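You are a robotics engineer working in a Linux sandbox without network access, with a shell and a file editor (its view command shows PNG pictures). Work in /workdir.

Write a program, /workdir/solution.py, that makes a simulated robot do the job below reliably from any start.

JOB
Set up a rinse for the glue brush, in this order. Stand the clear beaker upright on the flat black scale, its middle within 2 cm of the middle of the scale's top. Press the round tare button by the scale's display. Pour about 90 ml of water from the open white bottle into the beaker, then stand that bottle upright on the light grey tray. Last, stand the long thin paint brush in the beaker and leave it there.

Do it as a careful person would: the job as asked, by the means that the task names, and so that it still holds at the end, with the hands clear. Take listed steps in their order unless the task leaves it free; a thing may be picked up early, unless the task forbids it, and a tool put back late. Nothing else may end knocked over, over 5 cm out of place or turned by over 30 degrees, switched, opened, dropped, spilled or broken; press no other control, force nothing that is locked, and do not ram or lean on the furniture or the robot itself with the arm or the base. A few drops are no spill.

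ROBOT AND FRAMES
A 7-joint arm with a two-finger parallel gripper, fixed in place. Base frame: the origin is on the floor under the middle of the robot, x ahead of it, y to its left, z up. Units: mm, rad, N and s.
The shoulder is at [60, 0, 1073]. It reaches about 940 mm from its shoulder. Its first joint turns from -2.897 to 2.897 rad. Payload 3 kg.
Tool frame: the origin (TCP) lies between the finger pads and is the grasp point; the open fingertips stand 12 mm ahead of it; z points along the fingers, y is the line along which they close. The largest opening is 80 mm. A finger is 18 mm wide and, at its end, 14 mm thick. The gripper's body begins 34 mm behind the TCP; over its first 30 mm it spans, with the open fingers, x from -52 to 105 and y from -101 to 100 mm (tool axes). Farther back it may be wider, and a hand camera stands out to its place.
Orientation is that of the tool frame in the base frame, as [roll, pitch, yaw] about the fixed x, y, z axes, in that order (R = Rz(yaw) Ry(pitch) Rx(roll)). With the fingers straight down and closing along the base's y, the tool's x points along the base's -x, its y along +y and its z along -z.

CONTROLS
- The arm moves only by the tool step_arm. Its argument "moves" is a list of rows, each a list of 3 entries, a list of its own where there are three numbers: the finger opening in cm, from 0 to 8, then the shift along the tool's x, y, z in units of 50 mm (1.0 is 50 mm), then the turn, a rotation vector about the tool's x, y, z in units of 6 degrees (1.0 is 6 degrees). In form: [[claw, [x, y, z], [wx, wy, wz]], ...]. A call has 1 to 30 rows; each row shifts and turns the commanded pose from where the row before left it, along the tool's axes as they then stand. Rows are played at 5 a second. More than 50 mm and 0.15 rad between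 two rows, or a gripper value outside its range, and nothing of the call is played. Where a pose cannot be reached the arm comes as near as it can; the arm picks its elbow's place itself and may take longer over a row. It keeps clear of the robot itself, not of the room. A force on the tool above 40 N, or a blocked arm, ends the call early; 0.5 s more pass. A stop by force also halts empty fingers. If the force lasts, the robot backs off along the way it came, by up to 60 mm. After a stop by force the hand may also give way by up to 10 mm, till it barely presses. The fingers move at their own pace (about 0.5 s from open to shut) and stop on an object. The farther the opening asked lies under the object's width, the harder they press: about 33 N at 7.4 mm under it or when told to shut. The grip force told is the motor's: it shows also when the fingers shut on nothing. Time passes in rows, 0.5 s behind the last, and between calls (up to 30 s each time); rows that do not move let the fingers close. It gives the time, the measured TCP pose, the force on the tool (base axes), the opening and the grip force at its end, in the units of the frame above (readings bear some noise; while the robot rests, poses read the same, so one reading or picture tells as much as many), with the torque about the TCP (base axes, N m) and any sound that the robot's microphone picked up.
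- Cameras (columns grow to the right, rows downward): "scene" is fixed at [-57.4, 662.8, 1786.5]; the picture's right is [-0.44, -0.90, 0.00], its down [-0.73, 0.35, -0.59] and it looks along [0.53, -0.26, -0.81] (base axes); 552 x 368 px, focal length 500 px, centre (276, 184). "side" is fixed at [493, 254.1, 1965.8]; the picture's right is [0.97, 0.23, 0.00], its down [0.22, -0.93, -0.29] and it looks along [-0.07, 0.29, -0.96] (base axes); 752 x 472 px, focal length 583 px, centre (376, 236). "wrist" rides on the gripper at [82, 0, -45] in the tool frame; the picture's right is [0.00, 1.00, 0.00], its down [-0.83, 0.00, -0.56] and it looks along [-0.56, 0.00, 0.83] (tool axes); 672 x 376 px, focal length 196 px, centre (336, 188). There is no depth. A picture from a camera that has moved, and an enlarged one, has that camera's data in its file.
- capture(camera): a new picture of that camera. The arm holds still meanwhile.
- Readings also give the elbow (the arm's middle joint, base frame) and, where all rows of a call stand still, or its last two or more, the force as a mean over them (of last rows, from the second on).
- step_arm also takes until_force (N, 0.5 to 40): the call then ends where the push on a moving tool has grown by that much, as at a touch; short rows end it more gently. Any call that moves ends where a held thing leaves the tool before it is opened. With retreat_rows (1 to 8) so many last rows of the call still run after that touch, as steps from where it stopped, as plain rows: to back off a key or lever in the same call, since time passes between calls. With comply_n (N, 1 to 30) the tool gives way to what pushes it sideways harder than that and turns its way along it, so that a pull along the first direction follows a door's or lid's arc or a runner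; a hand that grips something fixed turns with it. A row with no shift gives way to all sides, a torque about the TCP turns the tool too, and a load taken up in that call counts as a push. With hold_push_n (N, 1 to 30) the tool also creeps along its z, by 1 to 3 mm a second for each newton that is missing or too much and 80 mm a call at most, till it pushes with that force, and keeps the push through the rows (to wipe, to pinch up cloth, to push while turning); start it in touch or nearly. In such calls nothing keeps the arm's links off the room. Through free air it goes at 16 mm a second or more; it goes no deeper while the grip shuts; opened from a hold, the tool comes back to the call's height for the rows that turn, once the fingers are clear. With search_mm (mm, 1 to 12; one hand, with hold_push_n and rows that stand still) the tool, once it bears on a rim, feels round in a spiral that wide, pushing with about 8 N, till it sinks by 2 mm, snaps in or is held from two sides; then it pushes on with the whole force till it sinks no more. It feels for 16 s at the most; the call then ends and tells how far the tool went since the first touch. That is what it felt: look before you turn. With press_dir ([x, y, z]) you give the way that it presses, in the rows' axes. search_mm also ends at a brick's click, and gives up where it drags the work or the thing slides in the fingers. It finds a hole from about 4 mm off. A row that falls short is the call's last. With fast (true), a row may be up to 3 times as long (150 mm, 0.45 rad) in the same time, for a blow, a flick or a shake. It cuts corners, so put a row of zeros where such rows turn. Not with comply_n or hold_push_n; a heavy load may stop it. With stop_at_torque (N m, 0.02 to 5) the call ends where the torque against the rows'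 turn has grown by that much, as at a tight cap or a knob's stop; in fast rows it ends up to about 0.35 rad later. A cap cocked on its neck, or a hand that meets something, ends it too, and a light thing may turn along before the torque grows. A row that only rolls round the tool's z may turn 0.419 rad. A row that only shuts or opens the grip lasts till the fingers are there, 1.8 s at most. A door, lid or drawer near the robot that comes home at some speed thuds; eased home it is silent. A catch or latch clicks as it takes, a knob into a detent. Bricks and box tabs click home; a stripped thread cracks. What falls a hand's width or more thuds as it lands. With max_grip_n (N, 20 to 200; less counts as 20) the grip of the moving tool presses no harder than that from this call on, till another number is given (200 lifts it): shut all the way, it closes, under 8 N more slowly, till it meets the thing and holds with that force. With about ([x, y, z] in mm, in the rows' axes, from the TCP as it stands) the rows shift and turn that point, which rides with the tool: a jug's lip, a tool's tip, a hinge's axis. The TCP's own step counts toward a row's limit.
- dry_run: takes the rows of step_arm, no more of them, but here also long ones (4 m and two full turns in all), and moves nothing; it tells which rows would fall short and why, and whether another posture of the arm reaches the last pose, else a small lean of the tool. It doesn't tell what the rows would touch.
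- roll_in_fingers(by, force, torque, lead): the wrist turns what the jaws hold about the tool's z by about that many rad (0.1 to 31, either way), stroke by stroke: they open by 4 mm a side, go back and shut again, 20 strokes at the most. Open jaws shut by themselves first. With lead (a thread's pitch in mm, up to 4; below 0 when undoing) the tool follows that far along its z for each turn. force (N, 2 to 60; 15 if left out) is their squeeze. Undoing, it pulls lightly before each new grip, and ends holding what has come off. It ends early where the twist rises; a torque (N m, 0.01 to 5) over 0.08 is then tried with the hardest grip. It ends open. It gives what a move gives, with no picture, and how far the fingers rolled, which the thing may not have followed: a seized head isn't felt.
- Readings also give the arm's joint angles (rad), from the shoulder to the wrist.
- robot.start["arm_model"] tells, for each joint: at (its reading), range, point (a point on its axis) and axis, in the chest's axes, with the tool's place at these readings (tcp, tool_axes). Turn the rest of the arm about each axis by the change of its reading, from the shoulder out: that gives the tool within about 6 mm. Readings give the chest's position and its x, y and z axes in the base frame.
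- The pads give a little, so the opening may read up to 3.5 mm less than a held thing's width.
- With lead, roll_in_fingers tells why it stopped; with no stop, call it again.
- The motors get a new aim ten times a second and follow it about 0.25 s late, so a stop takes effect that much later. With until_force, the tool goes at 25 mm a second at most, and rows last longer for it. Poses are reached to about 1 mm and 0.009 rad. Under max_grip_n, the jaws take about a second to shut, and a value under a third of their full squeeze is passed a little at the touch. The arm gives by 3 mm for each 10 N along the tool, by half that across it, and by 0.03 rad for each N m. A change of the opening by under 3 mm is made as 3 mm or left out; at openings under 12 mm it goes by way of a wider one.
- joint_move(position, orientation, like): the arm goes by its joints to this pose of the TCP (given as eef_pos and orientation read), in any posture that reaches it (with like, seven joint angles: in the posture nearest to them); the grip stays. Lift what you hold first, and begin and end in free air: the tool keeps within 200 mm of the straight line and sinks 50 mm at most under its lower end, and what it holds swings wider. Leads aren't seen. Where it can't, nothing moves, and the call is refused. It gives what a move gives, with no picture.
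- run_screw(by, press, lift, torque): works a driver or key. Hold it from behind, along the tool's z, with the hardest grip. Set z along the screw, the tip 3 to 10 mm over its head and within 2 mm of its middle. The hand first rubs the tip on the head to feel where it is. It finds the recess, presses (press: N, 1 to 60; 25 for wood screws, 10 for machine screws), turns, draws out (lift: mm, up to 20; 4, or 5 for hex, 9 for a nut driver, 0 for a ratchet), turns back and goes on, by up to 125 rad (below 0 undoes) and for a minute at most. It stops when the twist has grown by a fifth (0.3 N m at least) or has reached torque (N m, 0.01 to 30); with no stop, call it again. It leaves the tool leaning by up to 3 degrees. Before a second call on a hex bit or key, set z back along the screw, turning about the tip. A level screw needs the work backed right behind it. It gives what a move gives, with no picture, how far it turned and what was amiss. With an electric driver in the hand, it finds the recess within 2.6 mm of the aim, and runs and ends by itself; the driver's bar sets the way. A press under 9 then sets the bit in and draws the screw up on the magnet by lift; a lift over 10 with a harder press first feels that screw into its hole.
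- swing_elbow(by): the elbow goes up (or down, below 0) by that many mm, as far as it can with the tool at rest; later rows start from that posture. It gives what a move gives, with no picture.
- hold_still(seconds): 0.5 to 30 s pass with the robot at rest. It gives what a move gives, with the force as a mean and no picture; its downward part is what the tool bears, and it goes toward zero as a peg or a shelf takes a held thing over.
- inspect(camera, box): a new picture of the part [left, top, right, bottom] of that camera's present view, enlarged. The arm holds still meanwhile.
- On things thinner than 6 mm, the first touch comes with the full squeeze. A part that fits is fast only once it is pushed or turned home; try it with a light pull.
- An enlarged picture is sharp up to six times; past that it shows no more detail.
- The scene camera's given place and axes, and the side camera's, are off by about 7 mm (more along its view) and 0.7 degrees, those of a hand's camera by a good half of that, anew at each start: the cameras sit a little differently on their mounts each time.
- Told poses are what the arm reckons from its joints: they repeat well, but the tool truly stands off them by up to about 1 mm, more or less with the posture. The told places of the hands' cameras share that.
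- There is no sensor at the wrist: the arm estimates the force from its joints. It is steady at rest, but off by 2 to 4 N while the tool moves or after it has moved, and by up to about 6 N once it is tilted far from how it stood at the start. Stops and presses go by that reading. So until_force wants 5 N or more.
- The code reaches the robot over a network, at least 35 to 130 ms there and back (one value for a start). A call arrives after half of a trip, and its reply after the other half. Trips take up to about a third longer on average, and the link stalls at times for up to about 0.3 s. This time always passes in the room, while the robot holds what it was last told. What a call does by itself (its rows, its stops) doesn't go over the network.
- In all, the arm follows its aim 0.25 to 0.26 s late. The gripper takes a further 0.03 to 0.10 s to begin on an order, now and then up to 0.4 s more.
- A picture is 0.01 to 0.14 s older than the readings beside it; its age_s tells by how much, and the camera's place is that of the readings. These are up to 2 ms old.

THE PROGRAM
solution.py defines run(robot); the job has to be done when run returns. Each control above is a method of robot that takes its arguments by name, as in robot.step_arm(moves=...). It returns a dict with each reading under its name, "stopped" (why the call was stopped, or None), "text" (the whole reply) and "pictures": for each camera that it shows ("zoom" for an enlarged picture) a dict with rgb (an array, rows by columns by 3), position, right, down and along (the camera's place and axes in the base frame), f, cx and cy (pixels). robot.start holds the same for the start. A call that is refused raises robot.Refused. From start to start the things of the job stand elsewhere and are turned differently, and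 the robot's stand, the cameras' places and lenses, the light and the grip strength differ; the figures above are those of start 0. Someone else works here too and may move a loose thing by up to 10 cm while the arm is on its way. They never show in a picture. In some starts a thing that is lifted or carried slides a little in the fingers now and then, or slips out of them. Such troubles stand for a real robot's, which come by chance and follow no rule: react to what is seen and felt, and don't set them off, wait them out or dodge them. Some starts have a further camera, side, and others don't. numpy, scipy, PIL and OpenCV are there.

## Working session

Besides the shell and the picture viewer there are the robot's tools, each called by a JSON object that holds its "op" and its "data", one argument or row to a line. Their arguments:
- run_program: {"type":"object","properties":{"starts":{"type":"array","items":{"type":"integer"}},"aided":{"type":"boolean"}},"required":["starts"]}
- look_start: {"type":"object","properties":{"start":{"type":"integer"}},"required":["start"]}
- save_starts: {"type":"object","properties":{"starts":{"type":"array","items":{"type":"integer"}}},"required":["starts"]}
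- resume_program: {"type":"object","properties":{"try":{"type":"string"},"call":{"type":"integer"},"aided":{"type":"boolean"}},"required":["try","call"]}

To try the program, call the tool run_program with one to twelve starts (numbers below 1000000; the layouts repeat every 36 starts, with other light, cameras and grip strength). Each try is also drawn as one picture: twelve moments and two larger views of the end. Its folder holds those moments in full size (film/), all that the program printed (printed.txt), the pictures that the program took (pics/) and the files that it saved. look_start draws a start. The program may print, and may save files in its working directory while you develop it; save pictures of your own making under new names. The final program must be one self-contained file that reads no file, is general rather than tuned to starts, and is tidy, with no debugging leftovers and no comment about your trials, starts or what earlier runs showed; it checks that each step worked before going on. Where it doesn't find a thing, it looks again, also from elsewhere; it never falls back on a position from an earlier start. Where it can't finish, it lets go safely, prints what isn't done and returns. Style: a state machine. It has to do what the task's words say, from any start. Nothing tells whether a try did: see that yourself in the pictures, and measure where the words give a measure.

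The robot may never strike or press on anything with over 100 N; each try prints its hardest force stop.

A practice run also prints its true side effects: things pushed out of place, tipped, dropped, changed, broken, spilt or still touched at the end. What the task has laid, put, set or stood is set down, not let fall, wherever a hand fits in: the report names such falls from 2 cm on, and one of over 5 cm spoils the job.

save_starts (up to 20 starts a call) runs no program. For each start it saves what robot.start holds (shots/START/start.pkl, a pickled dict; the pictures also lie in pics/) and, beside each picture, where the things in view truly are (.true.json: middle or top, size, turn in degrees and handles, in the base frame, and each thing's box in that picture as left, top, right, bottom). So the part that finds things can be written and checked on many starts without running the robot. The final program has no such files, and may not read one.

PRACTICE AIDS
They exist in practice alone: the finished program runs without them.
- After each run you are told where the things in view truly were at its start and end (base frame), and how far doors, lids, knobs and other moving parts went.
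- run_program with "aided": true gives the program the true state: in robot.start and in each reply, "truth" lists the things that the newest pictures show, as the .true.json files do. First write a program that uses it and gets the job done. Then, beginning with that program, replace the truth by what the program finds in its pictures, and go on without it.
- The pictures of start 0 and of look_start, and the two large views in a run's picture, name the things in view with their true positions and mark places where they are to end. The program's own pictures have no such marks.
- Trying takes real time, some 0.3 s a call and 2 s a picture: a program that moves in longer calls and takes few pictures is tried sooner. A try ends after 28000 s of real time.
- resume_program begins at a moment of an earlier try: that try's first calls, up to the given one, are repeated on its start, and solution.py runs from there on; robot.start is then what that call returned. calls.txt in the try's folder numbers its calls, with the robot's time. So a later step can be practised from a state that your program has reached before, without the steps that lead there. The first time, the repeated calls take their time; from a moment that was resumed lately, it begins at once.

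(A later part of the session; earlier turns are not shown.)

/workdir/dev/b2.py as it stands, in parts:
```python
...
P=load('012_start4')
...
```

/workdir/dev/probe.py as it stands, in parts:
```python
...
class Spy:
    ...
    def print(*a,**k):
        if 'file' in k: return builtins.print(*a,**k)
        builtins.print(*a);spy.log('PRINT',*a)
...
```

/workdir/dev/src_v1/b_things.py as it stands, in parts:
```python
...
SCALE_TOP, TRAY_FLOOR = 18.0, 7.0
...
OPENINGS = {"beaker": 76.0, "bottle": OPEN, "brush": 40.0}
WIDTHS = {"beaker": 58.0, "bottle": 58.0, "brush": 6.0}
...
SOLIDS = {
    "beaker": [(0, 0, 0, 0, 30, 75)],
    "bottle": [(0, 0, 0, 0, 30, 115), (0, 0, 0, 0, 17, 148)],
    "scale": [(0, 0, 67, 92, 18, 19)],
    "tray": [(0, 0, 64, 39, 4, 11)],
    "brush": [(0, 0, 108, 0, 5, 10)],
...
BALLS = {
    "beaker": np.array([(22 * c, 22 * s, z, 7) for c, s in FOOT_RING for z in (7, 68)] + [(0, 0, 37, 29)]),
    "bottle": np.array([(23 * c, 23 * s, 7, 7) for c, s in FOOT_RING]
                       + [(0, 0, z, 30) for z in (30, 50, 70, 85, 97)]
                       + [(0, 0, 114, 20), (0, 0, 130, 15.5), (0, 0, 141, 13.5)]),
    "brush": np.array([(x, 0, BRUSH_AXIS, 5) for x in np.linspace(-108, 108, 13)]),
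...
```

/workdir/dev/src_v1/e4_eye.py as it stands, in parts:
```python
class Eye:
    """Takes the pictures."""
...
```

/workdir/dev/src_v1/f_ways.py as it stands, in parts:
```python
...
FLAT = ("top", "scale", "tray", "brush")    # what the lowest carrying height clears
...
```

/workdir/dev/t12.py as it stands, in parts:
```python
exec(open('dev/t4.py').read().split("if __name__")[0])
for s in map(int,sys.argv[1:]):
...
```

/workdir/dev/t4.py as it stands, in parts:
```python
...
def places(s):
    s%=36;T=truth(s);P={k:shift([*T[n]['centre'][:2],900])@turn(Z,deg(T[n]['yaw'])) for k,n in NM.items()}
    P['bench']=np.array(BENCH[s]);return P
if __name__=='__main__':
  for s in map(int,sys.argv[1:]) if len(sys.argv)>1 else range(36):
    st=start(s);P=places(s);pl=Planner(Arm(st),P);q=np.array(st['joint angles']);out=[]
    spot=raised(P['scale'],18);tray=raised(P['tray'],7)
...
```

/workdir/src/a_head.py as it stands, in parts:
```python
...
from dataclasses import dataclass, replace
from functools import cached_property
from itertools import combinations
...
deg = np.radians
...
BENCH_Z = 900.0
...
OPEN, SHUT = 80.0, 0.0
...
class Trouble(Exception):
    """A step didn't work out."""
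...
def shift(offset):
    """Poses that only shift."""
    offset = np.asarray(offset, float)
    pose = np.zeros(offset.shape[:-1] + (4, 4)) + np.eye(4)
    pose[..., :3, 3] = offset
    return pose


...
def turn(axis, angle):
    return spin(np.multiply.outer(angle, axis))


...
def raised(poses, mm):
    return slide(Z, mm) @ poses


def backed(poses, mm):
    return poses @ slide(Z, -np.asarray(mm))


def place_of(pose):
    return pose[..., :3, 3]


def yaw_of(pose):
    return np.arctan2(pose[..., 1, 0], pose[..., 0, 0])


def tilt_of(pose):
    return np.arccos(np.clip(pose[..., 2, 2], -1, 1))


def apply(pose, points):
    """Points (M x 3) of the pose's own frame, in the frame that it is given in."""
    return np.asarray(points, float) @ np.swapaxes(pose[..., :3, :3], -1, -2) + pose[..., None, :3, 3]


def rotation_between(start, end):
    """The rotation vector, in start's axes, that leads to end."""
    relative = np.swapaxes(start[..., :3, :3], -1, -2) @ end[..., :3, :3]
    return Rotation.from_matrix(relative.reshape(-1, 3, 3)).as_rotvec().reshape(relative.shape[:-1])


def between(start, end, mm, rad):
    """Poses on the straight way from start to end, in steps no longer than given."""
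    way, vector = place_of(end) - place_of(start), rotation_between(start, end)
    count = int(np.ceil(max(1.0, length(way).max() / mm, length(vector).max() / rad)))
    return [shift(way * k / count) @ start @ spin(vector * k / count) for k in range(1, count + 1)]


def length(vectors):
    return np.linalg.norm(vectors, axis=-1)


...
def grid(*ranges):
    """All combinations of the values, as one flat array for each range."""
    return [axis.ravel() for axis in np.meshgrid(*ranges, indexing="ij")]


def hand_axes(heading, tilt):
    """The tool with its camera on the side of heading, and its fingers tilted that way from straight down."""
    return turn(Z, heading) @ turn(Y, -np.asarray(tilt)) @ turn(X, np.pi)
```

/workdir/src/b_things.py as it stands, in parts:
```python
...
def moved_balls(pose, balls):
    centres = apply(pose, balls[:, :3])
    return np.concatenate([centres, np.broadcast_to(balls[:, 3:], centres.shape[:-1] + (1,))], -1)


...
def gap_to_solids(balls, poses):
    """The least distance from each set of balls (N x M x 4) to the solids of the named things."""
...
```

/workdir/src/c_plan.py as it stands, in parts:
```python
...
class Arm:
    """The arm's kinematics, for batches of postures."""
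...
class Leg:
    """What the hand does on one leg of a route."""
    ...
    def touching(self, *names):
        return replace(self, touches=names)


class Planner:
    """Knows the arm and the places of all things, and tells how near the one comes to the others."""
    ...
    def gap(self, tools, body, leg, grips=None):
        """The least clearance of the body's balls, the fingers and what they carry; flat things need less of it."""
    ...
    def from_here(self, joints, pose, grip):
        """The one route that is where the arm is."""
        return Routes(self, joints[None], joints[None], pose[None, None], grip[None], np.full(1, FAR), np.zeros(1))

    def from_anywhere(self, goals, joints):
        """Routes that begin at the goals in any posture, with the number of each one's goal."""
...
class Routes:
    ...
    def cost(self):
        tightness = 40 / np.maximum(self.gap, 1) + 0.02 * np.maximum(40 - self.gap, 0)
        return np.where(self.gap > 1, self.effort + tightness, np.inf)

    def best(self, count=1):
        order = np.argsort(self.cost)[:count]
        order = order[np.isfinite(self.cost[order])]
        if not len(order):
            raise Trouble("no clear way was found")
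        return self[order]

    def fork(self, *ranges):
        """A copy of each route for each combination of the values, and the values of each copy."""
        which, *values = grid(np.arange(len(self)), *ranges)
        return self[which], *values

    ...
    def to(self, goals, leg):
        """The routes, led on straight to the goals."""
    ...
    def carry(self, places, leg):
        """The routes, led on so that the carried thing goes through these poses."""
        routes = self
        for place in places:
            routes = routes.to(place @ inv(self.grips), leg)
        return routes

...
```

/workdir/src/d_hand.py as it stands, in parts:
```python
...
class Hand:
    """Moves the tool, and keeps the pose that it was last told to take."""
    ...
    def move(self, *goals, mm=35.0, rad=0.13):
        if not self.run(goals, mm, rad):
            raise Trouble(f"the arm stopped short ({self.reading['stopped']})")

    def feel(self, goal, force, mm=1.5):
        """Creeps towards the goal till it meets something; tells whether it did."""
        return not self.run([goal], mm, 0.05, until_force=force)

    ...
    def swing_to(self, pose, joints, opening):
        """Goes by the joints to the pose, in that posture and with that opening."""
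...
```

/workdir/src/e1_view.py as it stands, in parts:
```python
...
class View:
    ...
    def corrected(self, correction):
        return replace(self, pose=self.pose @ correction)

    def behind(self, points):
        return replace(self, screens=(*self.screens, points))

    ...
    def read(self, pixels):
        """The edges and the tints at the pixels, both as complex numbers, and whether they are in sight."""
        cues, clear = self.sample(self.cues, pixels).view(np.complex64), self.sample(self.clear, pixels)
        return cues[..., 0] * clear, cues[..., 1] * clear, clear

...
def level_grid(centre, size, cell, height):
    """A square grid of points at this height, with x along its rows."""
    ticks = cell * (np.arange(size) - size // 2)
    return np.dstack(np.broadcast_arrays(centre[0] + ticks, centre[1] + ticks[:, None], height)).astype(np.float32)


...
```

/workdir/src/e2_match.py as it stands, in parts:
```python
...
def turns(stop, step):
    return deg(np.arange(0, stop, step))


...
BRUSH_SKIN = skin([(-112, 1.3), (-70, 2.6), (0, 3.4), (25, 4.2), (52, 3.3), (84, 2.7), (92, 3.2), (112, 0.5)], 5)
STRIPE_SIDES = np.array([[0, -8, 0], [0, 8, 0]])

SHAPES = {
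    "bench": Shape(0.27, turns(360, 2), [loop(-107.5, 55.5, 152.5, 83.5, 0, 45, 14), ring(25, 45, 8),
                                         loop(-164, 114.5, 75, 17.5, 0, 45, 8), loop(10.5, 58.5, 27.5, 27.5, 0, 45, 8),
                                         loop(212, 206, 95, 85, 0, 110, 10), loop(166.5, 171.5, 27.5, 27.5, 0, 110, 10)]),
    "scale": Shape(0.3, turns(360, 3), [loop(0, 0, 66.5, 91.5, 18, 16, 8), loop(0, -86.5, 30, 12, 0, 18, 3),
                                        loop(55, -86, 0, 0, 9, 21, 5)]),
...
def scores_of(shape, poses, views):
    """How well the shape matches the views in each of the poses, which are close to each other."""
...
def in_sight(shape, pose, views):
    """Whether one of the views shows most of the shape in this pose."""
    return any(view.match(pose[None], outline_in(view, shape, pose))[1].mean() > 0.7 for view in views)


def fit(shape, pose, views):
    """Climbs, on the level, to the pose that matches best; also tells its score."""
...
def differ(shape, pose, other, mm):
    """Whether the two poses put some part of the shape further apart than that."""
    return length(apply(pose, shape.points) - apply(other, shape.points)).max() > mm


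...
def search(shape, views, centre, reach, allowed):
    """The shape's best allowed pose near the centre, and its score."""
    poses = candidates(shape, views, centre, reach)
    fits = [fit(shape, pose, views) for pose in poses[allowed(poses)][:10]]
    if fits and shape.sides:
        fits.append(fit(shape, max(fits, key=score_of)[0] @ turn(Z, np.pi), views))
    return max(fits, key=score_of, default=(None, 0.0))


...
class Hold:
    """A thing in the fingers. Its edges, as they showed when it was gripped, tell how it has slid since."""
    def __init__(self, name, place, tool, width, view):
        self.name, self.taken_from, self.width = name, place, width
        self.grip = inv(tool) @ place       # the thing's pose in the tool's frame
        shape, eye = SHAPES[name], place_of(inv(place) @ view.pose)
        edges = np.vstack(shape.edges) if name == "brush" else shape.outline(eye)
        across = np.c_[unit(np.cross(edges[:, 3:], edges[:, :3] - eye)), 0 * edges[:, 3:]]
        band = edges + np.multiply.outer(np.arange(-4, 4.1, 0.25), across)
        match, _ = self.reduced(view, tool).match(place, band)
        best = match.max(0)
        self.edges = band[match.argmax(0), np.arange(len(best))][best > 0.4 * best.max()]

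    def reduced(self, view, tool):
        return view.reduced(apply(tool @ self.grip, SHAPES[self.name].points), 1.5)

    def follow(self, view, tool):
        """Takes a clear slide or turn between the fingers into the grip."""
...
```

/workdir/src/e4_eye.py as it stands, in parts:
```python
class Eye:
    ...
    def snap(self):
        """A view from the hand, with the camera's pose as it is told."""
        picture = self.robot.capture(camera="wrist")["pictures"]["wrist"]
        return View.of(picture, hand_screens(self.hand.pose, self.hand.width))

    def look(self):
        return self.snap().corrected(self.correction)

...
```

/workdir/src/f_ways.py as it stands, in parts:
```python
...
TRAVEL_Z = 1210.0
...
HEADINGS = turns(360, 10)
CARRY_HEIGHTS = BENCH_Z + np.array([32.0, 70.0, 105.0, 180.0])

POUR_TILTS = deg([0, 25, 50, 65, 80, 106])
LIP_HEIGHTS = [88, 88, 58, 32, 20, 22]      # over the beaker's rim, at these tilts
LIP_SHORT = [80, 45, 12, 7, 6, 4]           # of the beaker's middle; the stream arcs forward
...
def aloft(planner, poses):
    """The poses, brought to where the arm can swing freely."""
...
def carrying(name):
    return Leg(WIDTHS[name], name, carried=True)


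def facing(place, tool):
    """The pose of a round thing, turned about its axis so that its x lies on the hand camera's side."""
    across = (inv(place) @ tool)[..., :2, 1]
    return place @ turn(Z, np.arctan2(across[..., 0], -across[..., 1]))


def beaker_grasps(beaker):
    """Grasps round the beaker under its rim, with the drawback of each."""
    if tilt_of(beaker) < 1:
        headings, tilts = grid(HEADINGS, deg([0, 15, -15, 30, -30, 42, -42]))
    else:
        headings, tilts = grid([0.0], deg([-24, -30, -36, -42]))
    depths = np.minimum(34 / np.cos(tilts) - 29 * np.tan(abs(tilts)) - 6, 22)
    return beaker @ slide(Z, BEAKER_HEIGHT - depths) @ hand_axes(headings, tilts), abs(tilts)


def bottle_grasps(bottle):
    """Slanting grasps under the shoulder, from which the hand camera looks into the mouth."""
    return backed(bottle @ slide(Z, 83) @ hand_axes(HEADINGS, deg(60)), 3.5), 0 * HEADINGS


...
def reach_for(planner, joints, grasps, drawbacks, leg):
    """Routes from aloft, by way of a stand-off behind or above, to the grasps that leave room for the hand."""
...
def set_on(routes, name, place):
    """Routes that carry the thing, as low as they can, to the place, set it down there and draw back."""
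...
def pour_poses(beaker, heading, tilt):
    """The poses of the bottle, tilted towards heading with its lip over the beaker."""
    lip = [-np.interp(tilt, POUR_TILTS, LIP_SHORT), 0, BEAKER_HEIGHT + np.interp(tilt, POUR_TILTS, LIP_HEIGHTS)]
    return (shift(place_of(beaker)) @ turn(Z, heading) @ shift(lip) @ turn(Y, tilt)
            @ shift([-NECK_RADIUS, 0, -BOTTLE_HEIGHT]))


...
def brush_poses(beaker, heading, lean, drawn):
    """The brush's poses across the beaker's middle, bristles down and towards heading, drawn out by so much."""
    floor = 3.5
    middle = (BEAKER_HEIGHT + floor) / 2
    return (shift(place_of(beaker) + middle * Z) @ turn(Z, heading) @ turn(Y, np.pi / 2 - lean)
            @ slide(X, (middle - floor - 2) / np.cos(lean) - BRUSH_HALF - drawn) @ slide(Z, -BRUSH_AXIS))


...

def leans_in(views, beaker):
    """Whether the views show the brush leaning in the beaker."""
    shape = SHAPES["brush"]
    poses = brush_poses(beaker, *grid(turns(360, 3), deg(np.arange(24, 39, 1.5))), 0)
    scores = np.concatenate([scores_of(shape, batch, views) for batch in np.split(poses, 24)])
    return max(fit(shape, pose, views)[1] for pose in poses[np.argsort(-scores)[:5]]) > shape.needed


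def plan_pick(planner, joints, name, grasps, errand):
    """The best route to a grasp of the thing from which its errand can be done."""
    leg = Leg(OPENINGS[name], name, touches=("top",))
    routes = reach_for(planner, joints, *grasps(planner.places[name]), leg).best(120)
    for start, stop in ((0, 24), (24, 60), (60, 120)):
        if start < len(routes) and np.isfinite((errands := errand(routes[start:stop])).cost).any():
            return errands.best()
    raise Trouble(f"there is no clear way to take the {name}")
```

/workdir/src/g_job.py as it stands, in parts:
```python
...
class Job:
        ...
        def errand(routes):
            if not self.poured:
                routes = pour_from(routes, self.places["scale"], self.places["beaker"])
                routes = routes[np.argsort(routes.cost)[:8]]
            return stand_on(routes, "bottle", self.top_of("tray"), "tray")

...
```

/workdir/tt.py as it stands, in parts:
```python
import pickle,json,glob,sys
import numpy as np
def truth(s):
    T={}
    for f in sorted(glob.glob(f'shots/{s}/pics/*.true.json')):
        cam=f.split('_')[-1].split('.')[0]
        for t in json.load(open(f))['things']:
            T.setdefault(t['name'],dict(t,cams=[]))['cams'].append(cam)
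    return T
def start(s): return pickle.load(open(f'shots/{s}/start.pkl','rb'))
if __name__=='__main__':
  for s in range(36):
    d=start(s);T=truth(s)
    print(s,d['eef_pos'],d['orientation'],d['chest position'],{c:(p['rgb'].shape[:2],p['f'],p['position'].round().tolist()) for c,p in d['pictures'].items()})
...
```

```bash
cd /workdir; cat > dev/t13.py <<'E'
exec(open('dev/t4.py').read().split("if __name__")[0])
for s in map(int,sys.argv[1:]):
    st=start(s);P=places(s);pl=Planner(Arm(st),P);q=np.array(st['joint angles'])
    P['beaker']=raised(P['scale'],18);B=inv(P['bench']);leg=carrying('bottle')
    for hb in range(-180,180,10):
        h=deg(hb)+yaw_of(P['bench'])
        poses=[pour_poses(P['beaker'],h,t) for t in POUR_TILTS]
        grip=inv(bottle_grasps(np.eye(4))[0][0])
        try: r,_=pl.from_anywhere((poses[0]@inv(grip))[None],q)
        except Trouble as e: continue
        r=replace(r,grips=np.tile(grip,(len(r),1,1)),gap=r.gap*0+500,effort=r.effort*0);o=[]
        for p in poses[1:]:
            r=r.carry([p],leg.touching('beaker'));k=np.argmin(np.where(np.isfinite(r.effort),-r.gap+r.effort,1e9));o.append(f'{r.gap[k]:.0f}/{r.effort[k]:.1f}')
        print(s,hb,o)
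E
python dev/t13.py 32
```

```text
32 -10 ['25/0.1', '25/0.1', '25/0.2', '25/0.2', '16/0.6']
32 0 ['26/0.1', '26/0.1', '26/0.2', '26/0.2', '20/inf']
32 10 ['40/0.1', '40/0.2', '40/0.2', '32/0.3', '27/inf']
32 20 ['40/0.1', '40/0.2', '40/0.3', '32/0.3', '26/inf']
32 30 ['40/0.1', '40/0.2', '40/0.3', '32/0.4', '21/inf']
32 40 ['40/0.1', '40/0.3', '40/0.4', '32/0.5', '18/inf']
32 50 ['40/0.2', '40/0.3', '40/0.4', '32/0.6', '47/inf']
32 60 ['40/inf', '40/inf', '40/inf', '40/inf', '40/inf']
32 70 ['40/inf', '40/inf', '40/inf', '40/inf', '40/inf']
32 80 ['40/0.2', '40/0.3', '40/0.5', '32/0.6', '40/inf']
32 90 ['94/inf', '94/inf', '94/inf', '94/inf', '94/inf']
32 100 ['40/0.1', '40/0.3', '40/0.4', '32/0.7', '25/inf']
32 110 ['40/0.2', '40/inf', '40/inf', '40/inf', '40/inf']
32 120 ['40/0.1', '40/0.5', '40/inf', '40/inf', '40/inf']
32 130 ['40/0.1', '40/0.2', '40/0.2', '32/0.4', '40/inf']
32 140 ['40/0.1', '40/0.2', '40/0.2', '32/0.2', '21/inf']
32 150 ['40/0.1', '40/0.1', '40/0.2', '32/0.2', '17/0.4']
```

View /workdir/shots/32/pics/000_scene.png

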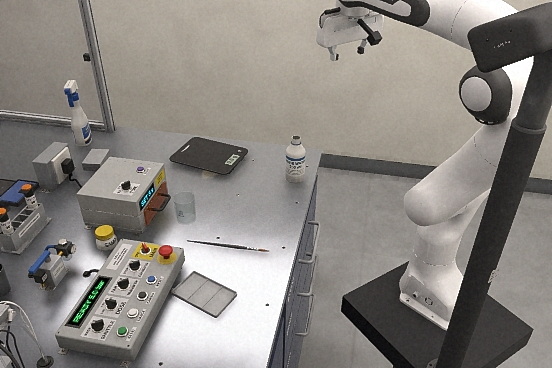

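```bash
cd /workdir; for r in runs/01[45]*; do echo $r $(grep ' grams ' $r/log.txt | awk '$4>0.9 && NF==6 {print $4"@"$6}' | sed -n '1p;$p') $(grep ' grams ' $r/log.txt | awk 'NF==6 {if($6>m)m=$6} END{print "max",m}'); done; for r in runs/00[6-9]* runs/010*; do echo $r $(tail -3 $r/printed.txt | tr '\n' ' ' | cut -c1-200); done
```

```text
runs/014_start1 None@54.6 112.3@25.2 max 79.1
runs/014_start2 9.7@79.0 113.5@50.1 max 83.4
runs/014_start3 6.0@69.6 126.5@50.1 max 77.5
runs/014_start6 37.6@77.9 89.6@49.9 max 80.4
runs/015_start1 None@62.7 88.5@50.2 max 95.7
runs/015_start10 5.8@84.8 91.6@49.9 max 93.9
runs/015_start11 9.7@85.2 92.4@50.2 max 93.4
runs/015_start2 1.4@79.6 91.8@49.7 max 89.0
runs/015_start4 4.7@80.0 91.4@50.0 max 88.9
runs/015_start7 None@62.5 88.6@50.1 max 95.1
runs/006_start0 joints allow a turn about the tool's z of: [1.396, -4.189] chest position: [0.0, -0.1, 1073.0] chest axes: [[1.0, 0.0, 0.0], [0.0, 1.0, 0.0], [0.0, 0.0, 1.0]]
runs/007_start0 go t 7.2 [370.2, 252.2, 1249.2] [-3.138, 0.18, -2.454] F [1.2, -0.8, 0.7] M [0.15, 0.5, 0.04] w 80.0 0.1 q [0.422, -0.621, 0.188, 2.239, 0.127, 1.335, -0.119] None [] go t 10.5 [463.4, 327.8, 1200.8]
runs/007_start100 go t 7.1 [312.1, 309.7, 1249.8] [3.136, 0.18, -2.25] F [-1.2, 2.2, -0.3] M [-0.12, -0.08, -0.07] w 79.9 0.1 q [0.915, -0.607, -0.023, 2.241, -0.007, 1.328, 0.005] None [] go t 10.2 [388.2, 403.8, 1199
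runs/007_start103 go t 8.2 [416.9, 180.2, 1248.5] [3.135, 0.181, -2.674] F [0.4, -0.9, 0.2] M [-0.02, 0.05, 0.19] w 80.0 0.0 q [0.88, -0.642, -0.297, 2.239, -0.202, 1.346, 0.183] None [] go t 11.4 [524.6, 234.1, 1200.2
runs/007_start13 go t 9.2 [344.2, 280.3, 1248.9] [3.142, 0.182, -2.365] F [-1.2, 1.1, 1.2] M [-0.11, -0.06, 0.02] w 80.1 0.1 q [1.145, -0.637, -0.264, 2.241, -0.185, 1.342, 0.168] None [] go t 12.4 [431.0, 365.4, 1200
runs/007_start25 go t 8.3 [440.6, -121.8, 1249.4] [-3.14, 0.175, 2.829] F [0.8, -1.4, -1.7] M [0.24, -0.02, -0.04] w 79.9 0.0 q [-0.302, -0.604, -0.005, 2.238, -0.005, 1.332, 0.007] None [] go t 11.4 [555.7, -159.1, 1
runs/007_start8 go t 7.9 [356.8, 267.7, 1248.5] [3.136, 0.18, -2.407] F [0.6, -0.4, -1.4] M [0.24, -0.07, 0.09] w 80.1 0.1 q [0.983, -0.621, -0.182, 2.243, -0.119, 1.332, 0.108] None [] go t 11.0 [447.4, 346.3, 1201.
runs/008_start5
runs/009_start5
runs/010_start0
runs/010_start13
runs/010_start17
runs/010_start18
runs/010_start25
runs/010_start28
runs/010_start33
runs/010_start9
```

```bash
cd /workdir; git -C /workdir status >/dev/null 2>&1; rm src/g_job.py; python - <<'E'
def sub(p,a,b):
    s=open(p).read();assert s.count(a)==1,(p,a,s.count(a));open(p,'w').write(s.replace(a,b))
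f='src/f_ways.py'
sub(f,"[32.0, 70.0, 105.0, 180.0]","[38.0, 70.0, 105.0, 180.0]")
sub(f,"65, 80, 106]","65, 80, 100]")
sub(f,"LIP_HEIGHTS = [88, 88, 58, 32, 20, 22] ","LIP_HEIGHTS = [93, 88, 58, 32, 20, 21] ")
sub(f,"headings, tilts = grid([0.0], deg([-24, -30, -36, -42]))","headings, tilts = grid([0.0, np.pi], deg([-32, -42, -52, 58, 68]))")
sub(f,"- 6, 22)","- 6, 20)")
sub(f,'''def leans_in(views, beaker):
    """Whether the views show the brush leaning in the beaker."""
    shape = SHAPES["brush"]
    poses = brush_poses(beaker, *grid(turns(360, 3), deg(np.arange(24, 39, 1.5))), 0)
    scores = np.concatenate([scores_of(shape, batch, views) for batch in np.split(poses, 24)])
    return max(fit(shape, pose, views)[1] for pose in poses[np.argsort(-scores)[:5]]) > shape.needed


''','')
s=open(f).read();s=s[:s.index('def plan_pick')]+'''def plan_pick(planner, joints, name, grasps, errand):
    """The best route to a grasp of the thing from which its errand can be done."""
    place = planner.places[name]
    leg = Leg(OPENINGS[name], name, touches=("top", *FLAT) if place[2, 3] > BENCH_Z + 2 else ("top",))
    routes = reach_for(planner, joints, *grasps(place), leg).best(144)
    plans = []
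    for start in range(0, len(routes), 24):
        errands = errand(routes[start:start + 24])
        if np.isfinite(errands.cost).any():
            plans.append(errands.best())
            if plans[-1].gap[0] > 12:
                break
    if not plans:
        raise Trouble(f"there is no clear way to take the {name}")
    return min(plans, key=lambda plan: plan.cost[0])
''';open(f,'w').write(s)
f='src/e2_match.py'
sub(f,"return max(fits, key=score_of, default=(None, 0.0))","return max(fits, key=score_of, default=NO_MATCH)")
sub(f,"STRIPE_SIDES = np","NO_MATCH = (np.eye(4), 0.0)\nSTRIPE_SIDES = np")
sub(f,'''        self.grip = inv(tool) @ place       # the thing's pose in the tool's frame
''','''        self.grip = self.first_grip = inv(tool) @ place     # the thing's pose in the tool's frame
''')
sub(f,'''    def reduced(self, view, tool):''','''    def is_firm(self, width):
        """Whether this opening of the fingers shows that they still have the thing by the same part."""
        return width > self.width - min(4, self.width / 2)

    def has_slid(self):
        """Whether the thing has moved so far in the fingers that it had better be gripped anew."""
        was, now = inv(self.first_grip), inv(self.grip)
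        return length(place_of(now) - place_of(was)) > 10 or length(rotation_between(was, now)) > deg(12)

    def reduced(self, view, tool):''')
s=open(f).read()
if not s.endswith('\n'): open(f,'w').write(s+'\n')
sub('src/a_head.py',"from functools import cached_property","from functools import cached_property, partial")
E
cat > src/g1_things.py <<'E'

# ------------------------------------------------- knowing where things are

TOPS = {"bench": 0.0, "scale": SCALE_TOP, "tray": TRAY_FLOOR}
RESTS_ON = {"bench": ["bench"], "scale": ["bench"], "tray": ["bench"],
            "bottle": ["bench", "tray"], "beaker": ["bench", "scale"], "brush": ["bench"]}


class Moved(Trouble):
    """A thing isn't where it was."""

    def __init__(self, name):
        super().__init__(f"the {name} isn't where it was")
        self.name = name


class Things:
    """The places of the things that aren't in the hand."""

    def __init__(self):
        self.places = {}
        self.dropped = set()    # these may lie on anything

    def top_of(self, support):
        return shift(place_of(self.places[support]) + TOPS[support] * Z)

    def stands_on(self, name, support):
        if name not in self.places or support not in self.places:
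            return False
        offset = place_of(self.places[name]) - place_of(self.top_of(support))
        return abs(offset[2]) < 2 and length(offset) < 15

    def is_tilted(self, name):
        return name in self.places and tilt_of(self.places[name]) > 0.7

    def on_bench(self, poses, margin):
        """Whether each of the poses is that far in from the bench's edges."""
        x, y, _ = place_of(inv(self.places["bench"]) @ poses).T
        return (x < BENCH_END - margin) & (y > BENCH_FRONT + margin)

    def possible(self, name, support, poses):
        """Whether the thing can be in each of the poses: on that support, and not inside another thing."""
        if name == "bench" or "bench" not in self.places:
            return np.ones(len(poses), bool)
        middles, allowed = moved_balls(poses, np.zeros((1, 4))), self.on_bench(poses, 0)
        for other in self.places.keys() - {name} & {*TOPS, "bottle" if name == "beaker" else "bench"}:
            inside = gap_to_solids(middles, {other: self.places[other]}) <= 0
            allowed &= inside if other == support != "bench" else ~inside
        return allowed

    def best_match(self, name, views, centre, reach):
        """The place within reach of the centre where the thing matches best, and the score."""
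        found = [NO_MATCH]
        for support in TOPS if name in self.dropped else RESTS_ON[name]:
            if support == "bench":
                middle, span = np.r_[centre[:2], BENCH_Z], reach
            elif support in self.places and length(place_of(self.top_of(support)) - centre) < reach + 100:
                middle, span = place_of(self.top_of(support)), 110
            else:
                continue
            allowed = partial(self.possible, name, support)
            found.append(search(SHAPES[name], views, middle, span, allowed))
            if name == "beaker" and name in self.dropped:
                pose, score = search(SHAPES["fallen beaker"], views, middle, span, allowed)
                found.append((pose @ ON_ITS_SIDE, score))
        return max(found, key=score_of)

    def own_match(self, name, views):
        """The best match of the thing at the place that it had, and the score."""
        place = self.places[name]
        if not self.is_tilted(name):
            return fit(SHAPES[name], place, views)
        if name == "beaker":
            pose, score = fit(SHAPES["fallen beaker"], place @ inv(ON_ITS_SIDE), views)
            return pose @ ON_ITS_SIDE, score
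        return self.leaning_brush(views)

    def leaning_brush(self, views):
        """The best match of the brush as it leans in the beaker, any way round, and the score."""
        shape = SHAPES["brush"]
        poses = brush_poses(self.places["beaker"], *grid(turns(360, 3), deg(np.arange(24, 39, 1.5))), 0)
        scores = np.concatenate([scores_of(shape, batch, views) for batch in np.split(poses, 24)])
        return max((fit(shape, pose, views) for pose in poses[np.argsort(-scores)[:5]]), key=score_of)

    def find(self, name, views, centre, reach):
        """Finds a thing whose place isn't known; tells whether it did."""
        place, score = self.best_match(name, views, centre, reach)
        if score > SHAPES[name].needed:
            self.places[name] = place
        return name in self.places

    def locate(self, name, views):
        """Finds the thing where it was or, if it clearly matches better there, nearby; tells whether it did."""
        shape, was = SHAPES[name], self.places[name]
        place, score = self.own_match(name, views)
        if score < 1.6 * shape.needed:
            rival, rival_score = self.best_match(name, views, place_of(was), 130)
            if rival_score > max(shape.needed, score + 0.08):
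                place, score = rival, rival_score
        if score > shape.needed and differ(shape, place, was, 4):
            self.places[name] = place
        return score > shape.needed / 2

    def confirm(self, name, view, is_target):
        """Makes sure that the view doesn't show the thing elsewhere; a target close by must show where it was."""
        shape, was = SHAPES[name], self.places[name]
        if not in_sight(shape, was, [view]):
            return
        found = self.locate(name, [view])
        closely = is_target and length(place_of(was) - place_of(view.pose)) < 330
        if differ(shape, self.places[name], was, 20) or (closely and not found):
            raise Moved(name)
        if not closely:
            self.places[name] = was

    def free_spots(self, name, near):
        """Places on the bare bench with room for the thing, the nearest first."""
        points = level_grid(place_of(near), 9, 45, BENCH_Z).reshape(-1, 3)
        spots = shift(points[np.argsort(length(points - place_of(near)))]) @ turn(Z, yaw_of(near))
        return spots[self.on_bench(spots, 20) & (gap_to_solids(moved_balls(spots, BALLS[name]), self.places) > 12)]
E
cat > src/g2_worker.py <<'E'


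# ---------------------------------------------------------- handling things

class Worker:
    """Takes, carries and sets down things, with an eye on them all the way."""

    def __init__(self, robot):
        self.hand = Hand(robot)
        self.eye = Eye(robot, self.hand)
        self.things = Things()
        self.places = self.things.places
        self.planner = Planner(Arm(robot.start), self.places)
        self.hold = None

    @property
    def held_place(self):
        return self.hand.aim @ self.hold.grip

    def here(self):
        return self.planner.from_here(self.hand.joints, self.hand.aim, self.hold.grip if self.hold else np.eye(4))

    def bearing(self, point):
        return np.arctan2(*(point - self.planner.arm.shoulder)[1::-1])

    def look_down(self, point, heading, tilt):
        """A view, as it is told, from high over the point; none if the arm can't get there."""
        self.rise()
        goal = aloft(self.planner, shift(point) @ hand_axes(self.bearing(point) + np.pi + heading, tilt))
        try:
            route = self.planner.from_anywhere(goal[None], self.hand.joints)[0].best()
            self.hand.swing_to(goal, route.first[0], OPEN)
        except Trouble:
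            return []
        return [self.eye.snap()]

    def look_round(self, point):
        """Views of the point from several sides."""
        return [view.corrected(self.eye.correction) for heading, tilt in ((70, 15), (0, 5), (-70, 15))
                for view in self.look_down(point, deg(heading), deg(tilt))]

    def check_hold(self):
        """Makes sure that the thing is still held and follows its slide; gives the view past it."""
        view = self.eye.look()
        if not self.hold.is_firm(self.hand.width):
            raise Trouble(f"the {self.hold.name} has slipped")
        self.hold.follow(view, self.hand.pose)
        if self.hold.name == "bottle":
            return view.behind(apply(self.held_place, np.vstack([SHAPES["bottle"].points, BOTTLE_SKIN[:, :3]])))
        return view

    def watch(self, *targets):
        """Takes a look, and makes sure of all that it shows."""
        view = self.check_hold() if self.hold else self.eye.look()
        for name in [name for name in self.places if name != "bench"]:
            self.things.confirm(name, view, name in targets)

    def rise(self):
        """Takes the empty hand back or up, and on to where it can swing freely."""
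        if self.hand.aim[2, 3] < TRAVEL_Z - 10:
            leg = Leg(self.hand.opening)
            routes, back, up = self.here().fork([0.0, 60.0], [20.0, 90.0])
            routes = routes.to(raised(backed(routes.last, back), up), leg.touching("top", *SOLIDS))
            routes = routes.to(aloft(self.planner, routes.last), leg)
            self.hand.move(*routes.poses[np.argmin(routes.effort - routes.gap / 20), 1:])

    def go_near(self, route, name, opening):
        """Goes to the route's stand-off by the thing."""
        self.hand.swing_to(route.poses[0, 0], route.first[0], opening)
        self.watch(name)
        self.hand.move(route.poses[0, 1])
        self.watch(name)

    def take(self, name, grasps, errand):
        """Grips the thing in a way that lets the errand be done with it."""
        self.rise()
        route = plan_pick(self.planner, self.hand.joints, name, grasps, errand)
        stand_off, grasp = route.poses[0, 1:3]
        relative = inv(self.places[name]) @ grasp
        if name == "brush":
            relative = raised(relative, -min(self.places[name][2, 3] - BENCH_Z, 9))
        self.go_near(route, name, OPENINGS[name])
        for share in (0.45, 0.0):
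            goal = shift(share * (place_of(stand_off) - place_of(grasp))) @ self.places[name] @ relative
            if self.hand.feel(goal, 12, mm=5):
                if name != "brush" or share or length(place_of(goal) - place_of(self.hand.aim)) > 15:
                    raise Trouble(f"the hand met something on its way to the {name}")
                self.hand.move(raised(self.hand.aim, 3))
            self.watch(name)
        self.hand.grip(SHUT)
        if abs(self.hand.width - WIDTHS[name]) > min(4.5, WIDTHS[name] / 2):
            self.hand.grip(OPENINGS[name])
            raise Moved(name)
        place, tool = self.places.pop(name), self.hand.pose
        centred = shift(-(inv(tool) @ place)[1, 3] * tool[:3, 1]) @ (place if name == "brush" else facing(place, tool))
        self.hold = Hold(name, centred, tool, self.hand.width, self.eye.look())
        self.things.dropped.discard(name)

    def carry(self, places, look):
        """Carries the held thing through these poses in short stretches, with a look after each."""
        for place in places:
            while differ(SHAPES[self.hold.name], self.held_place, place, 2):
                self.hand.move(*between(self.hand.aim, place @ inv(self.hold.grip), 15, 0.08)[:3])
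                look()

    def set_down(self, place, look):
        """Carries the held thing to the place, feels it down there and lets go."""
        name = self.hold.name
        *way, _, goal, _ = set_on(self.here(), name, place).best().places[0, 1:], 
        
E
echo
```

```text
(no output)
```

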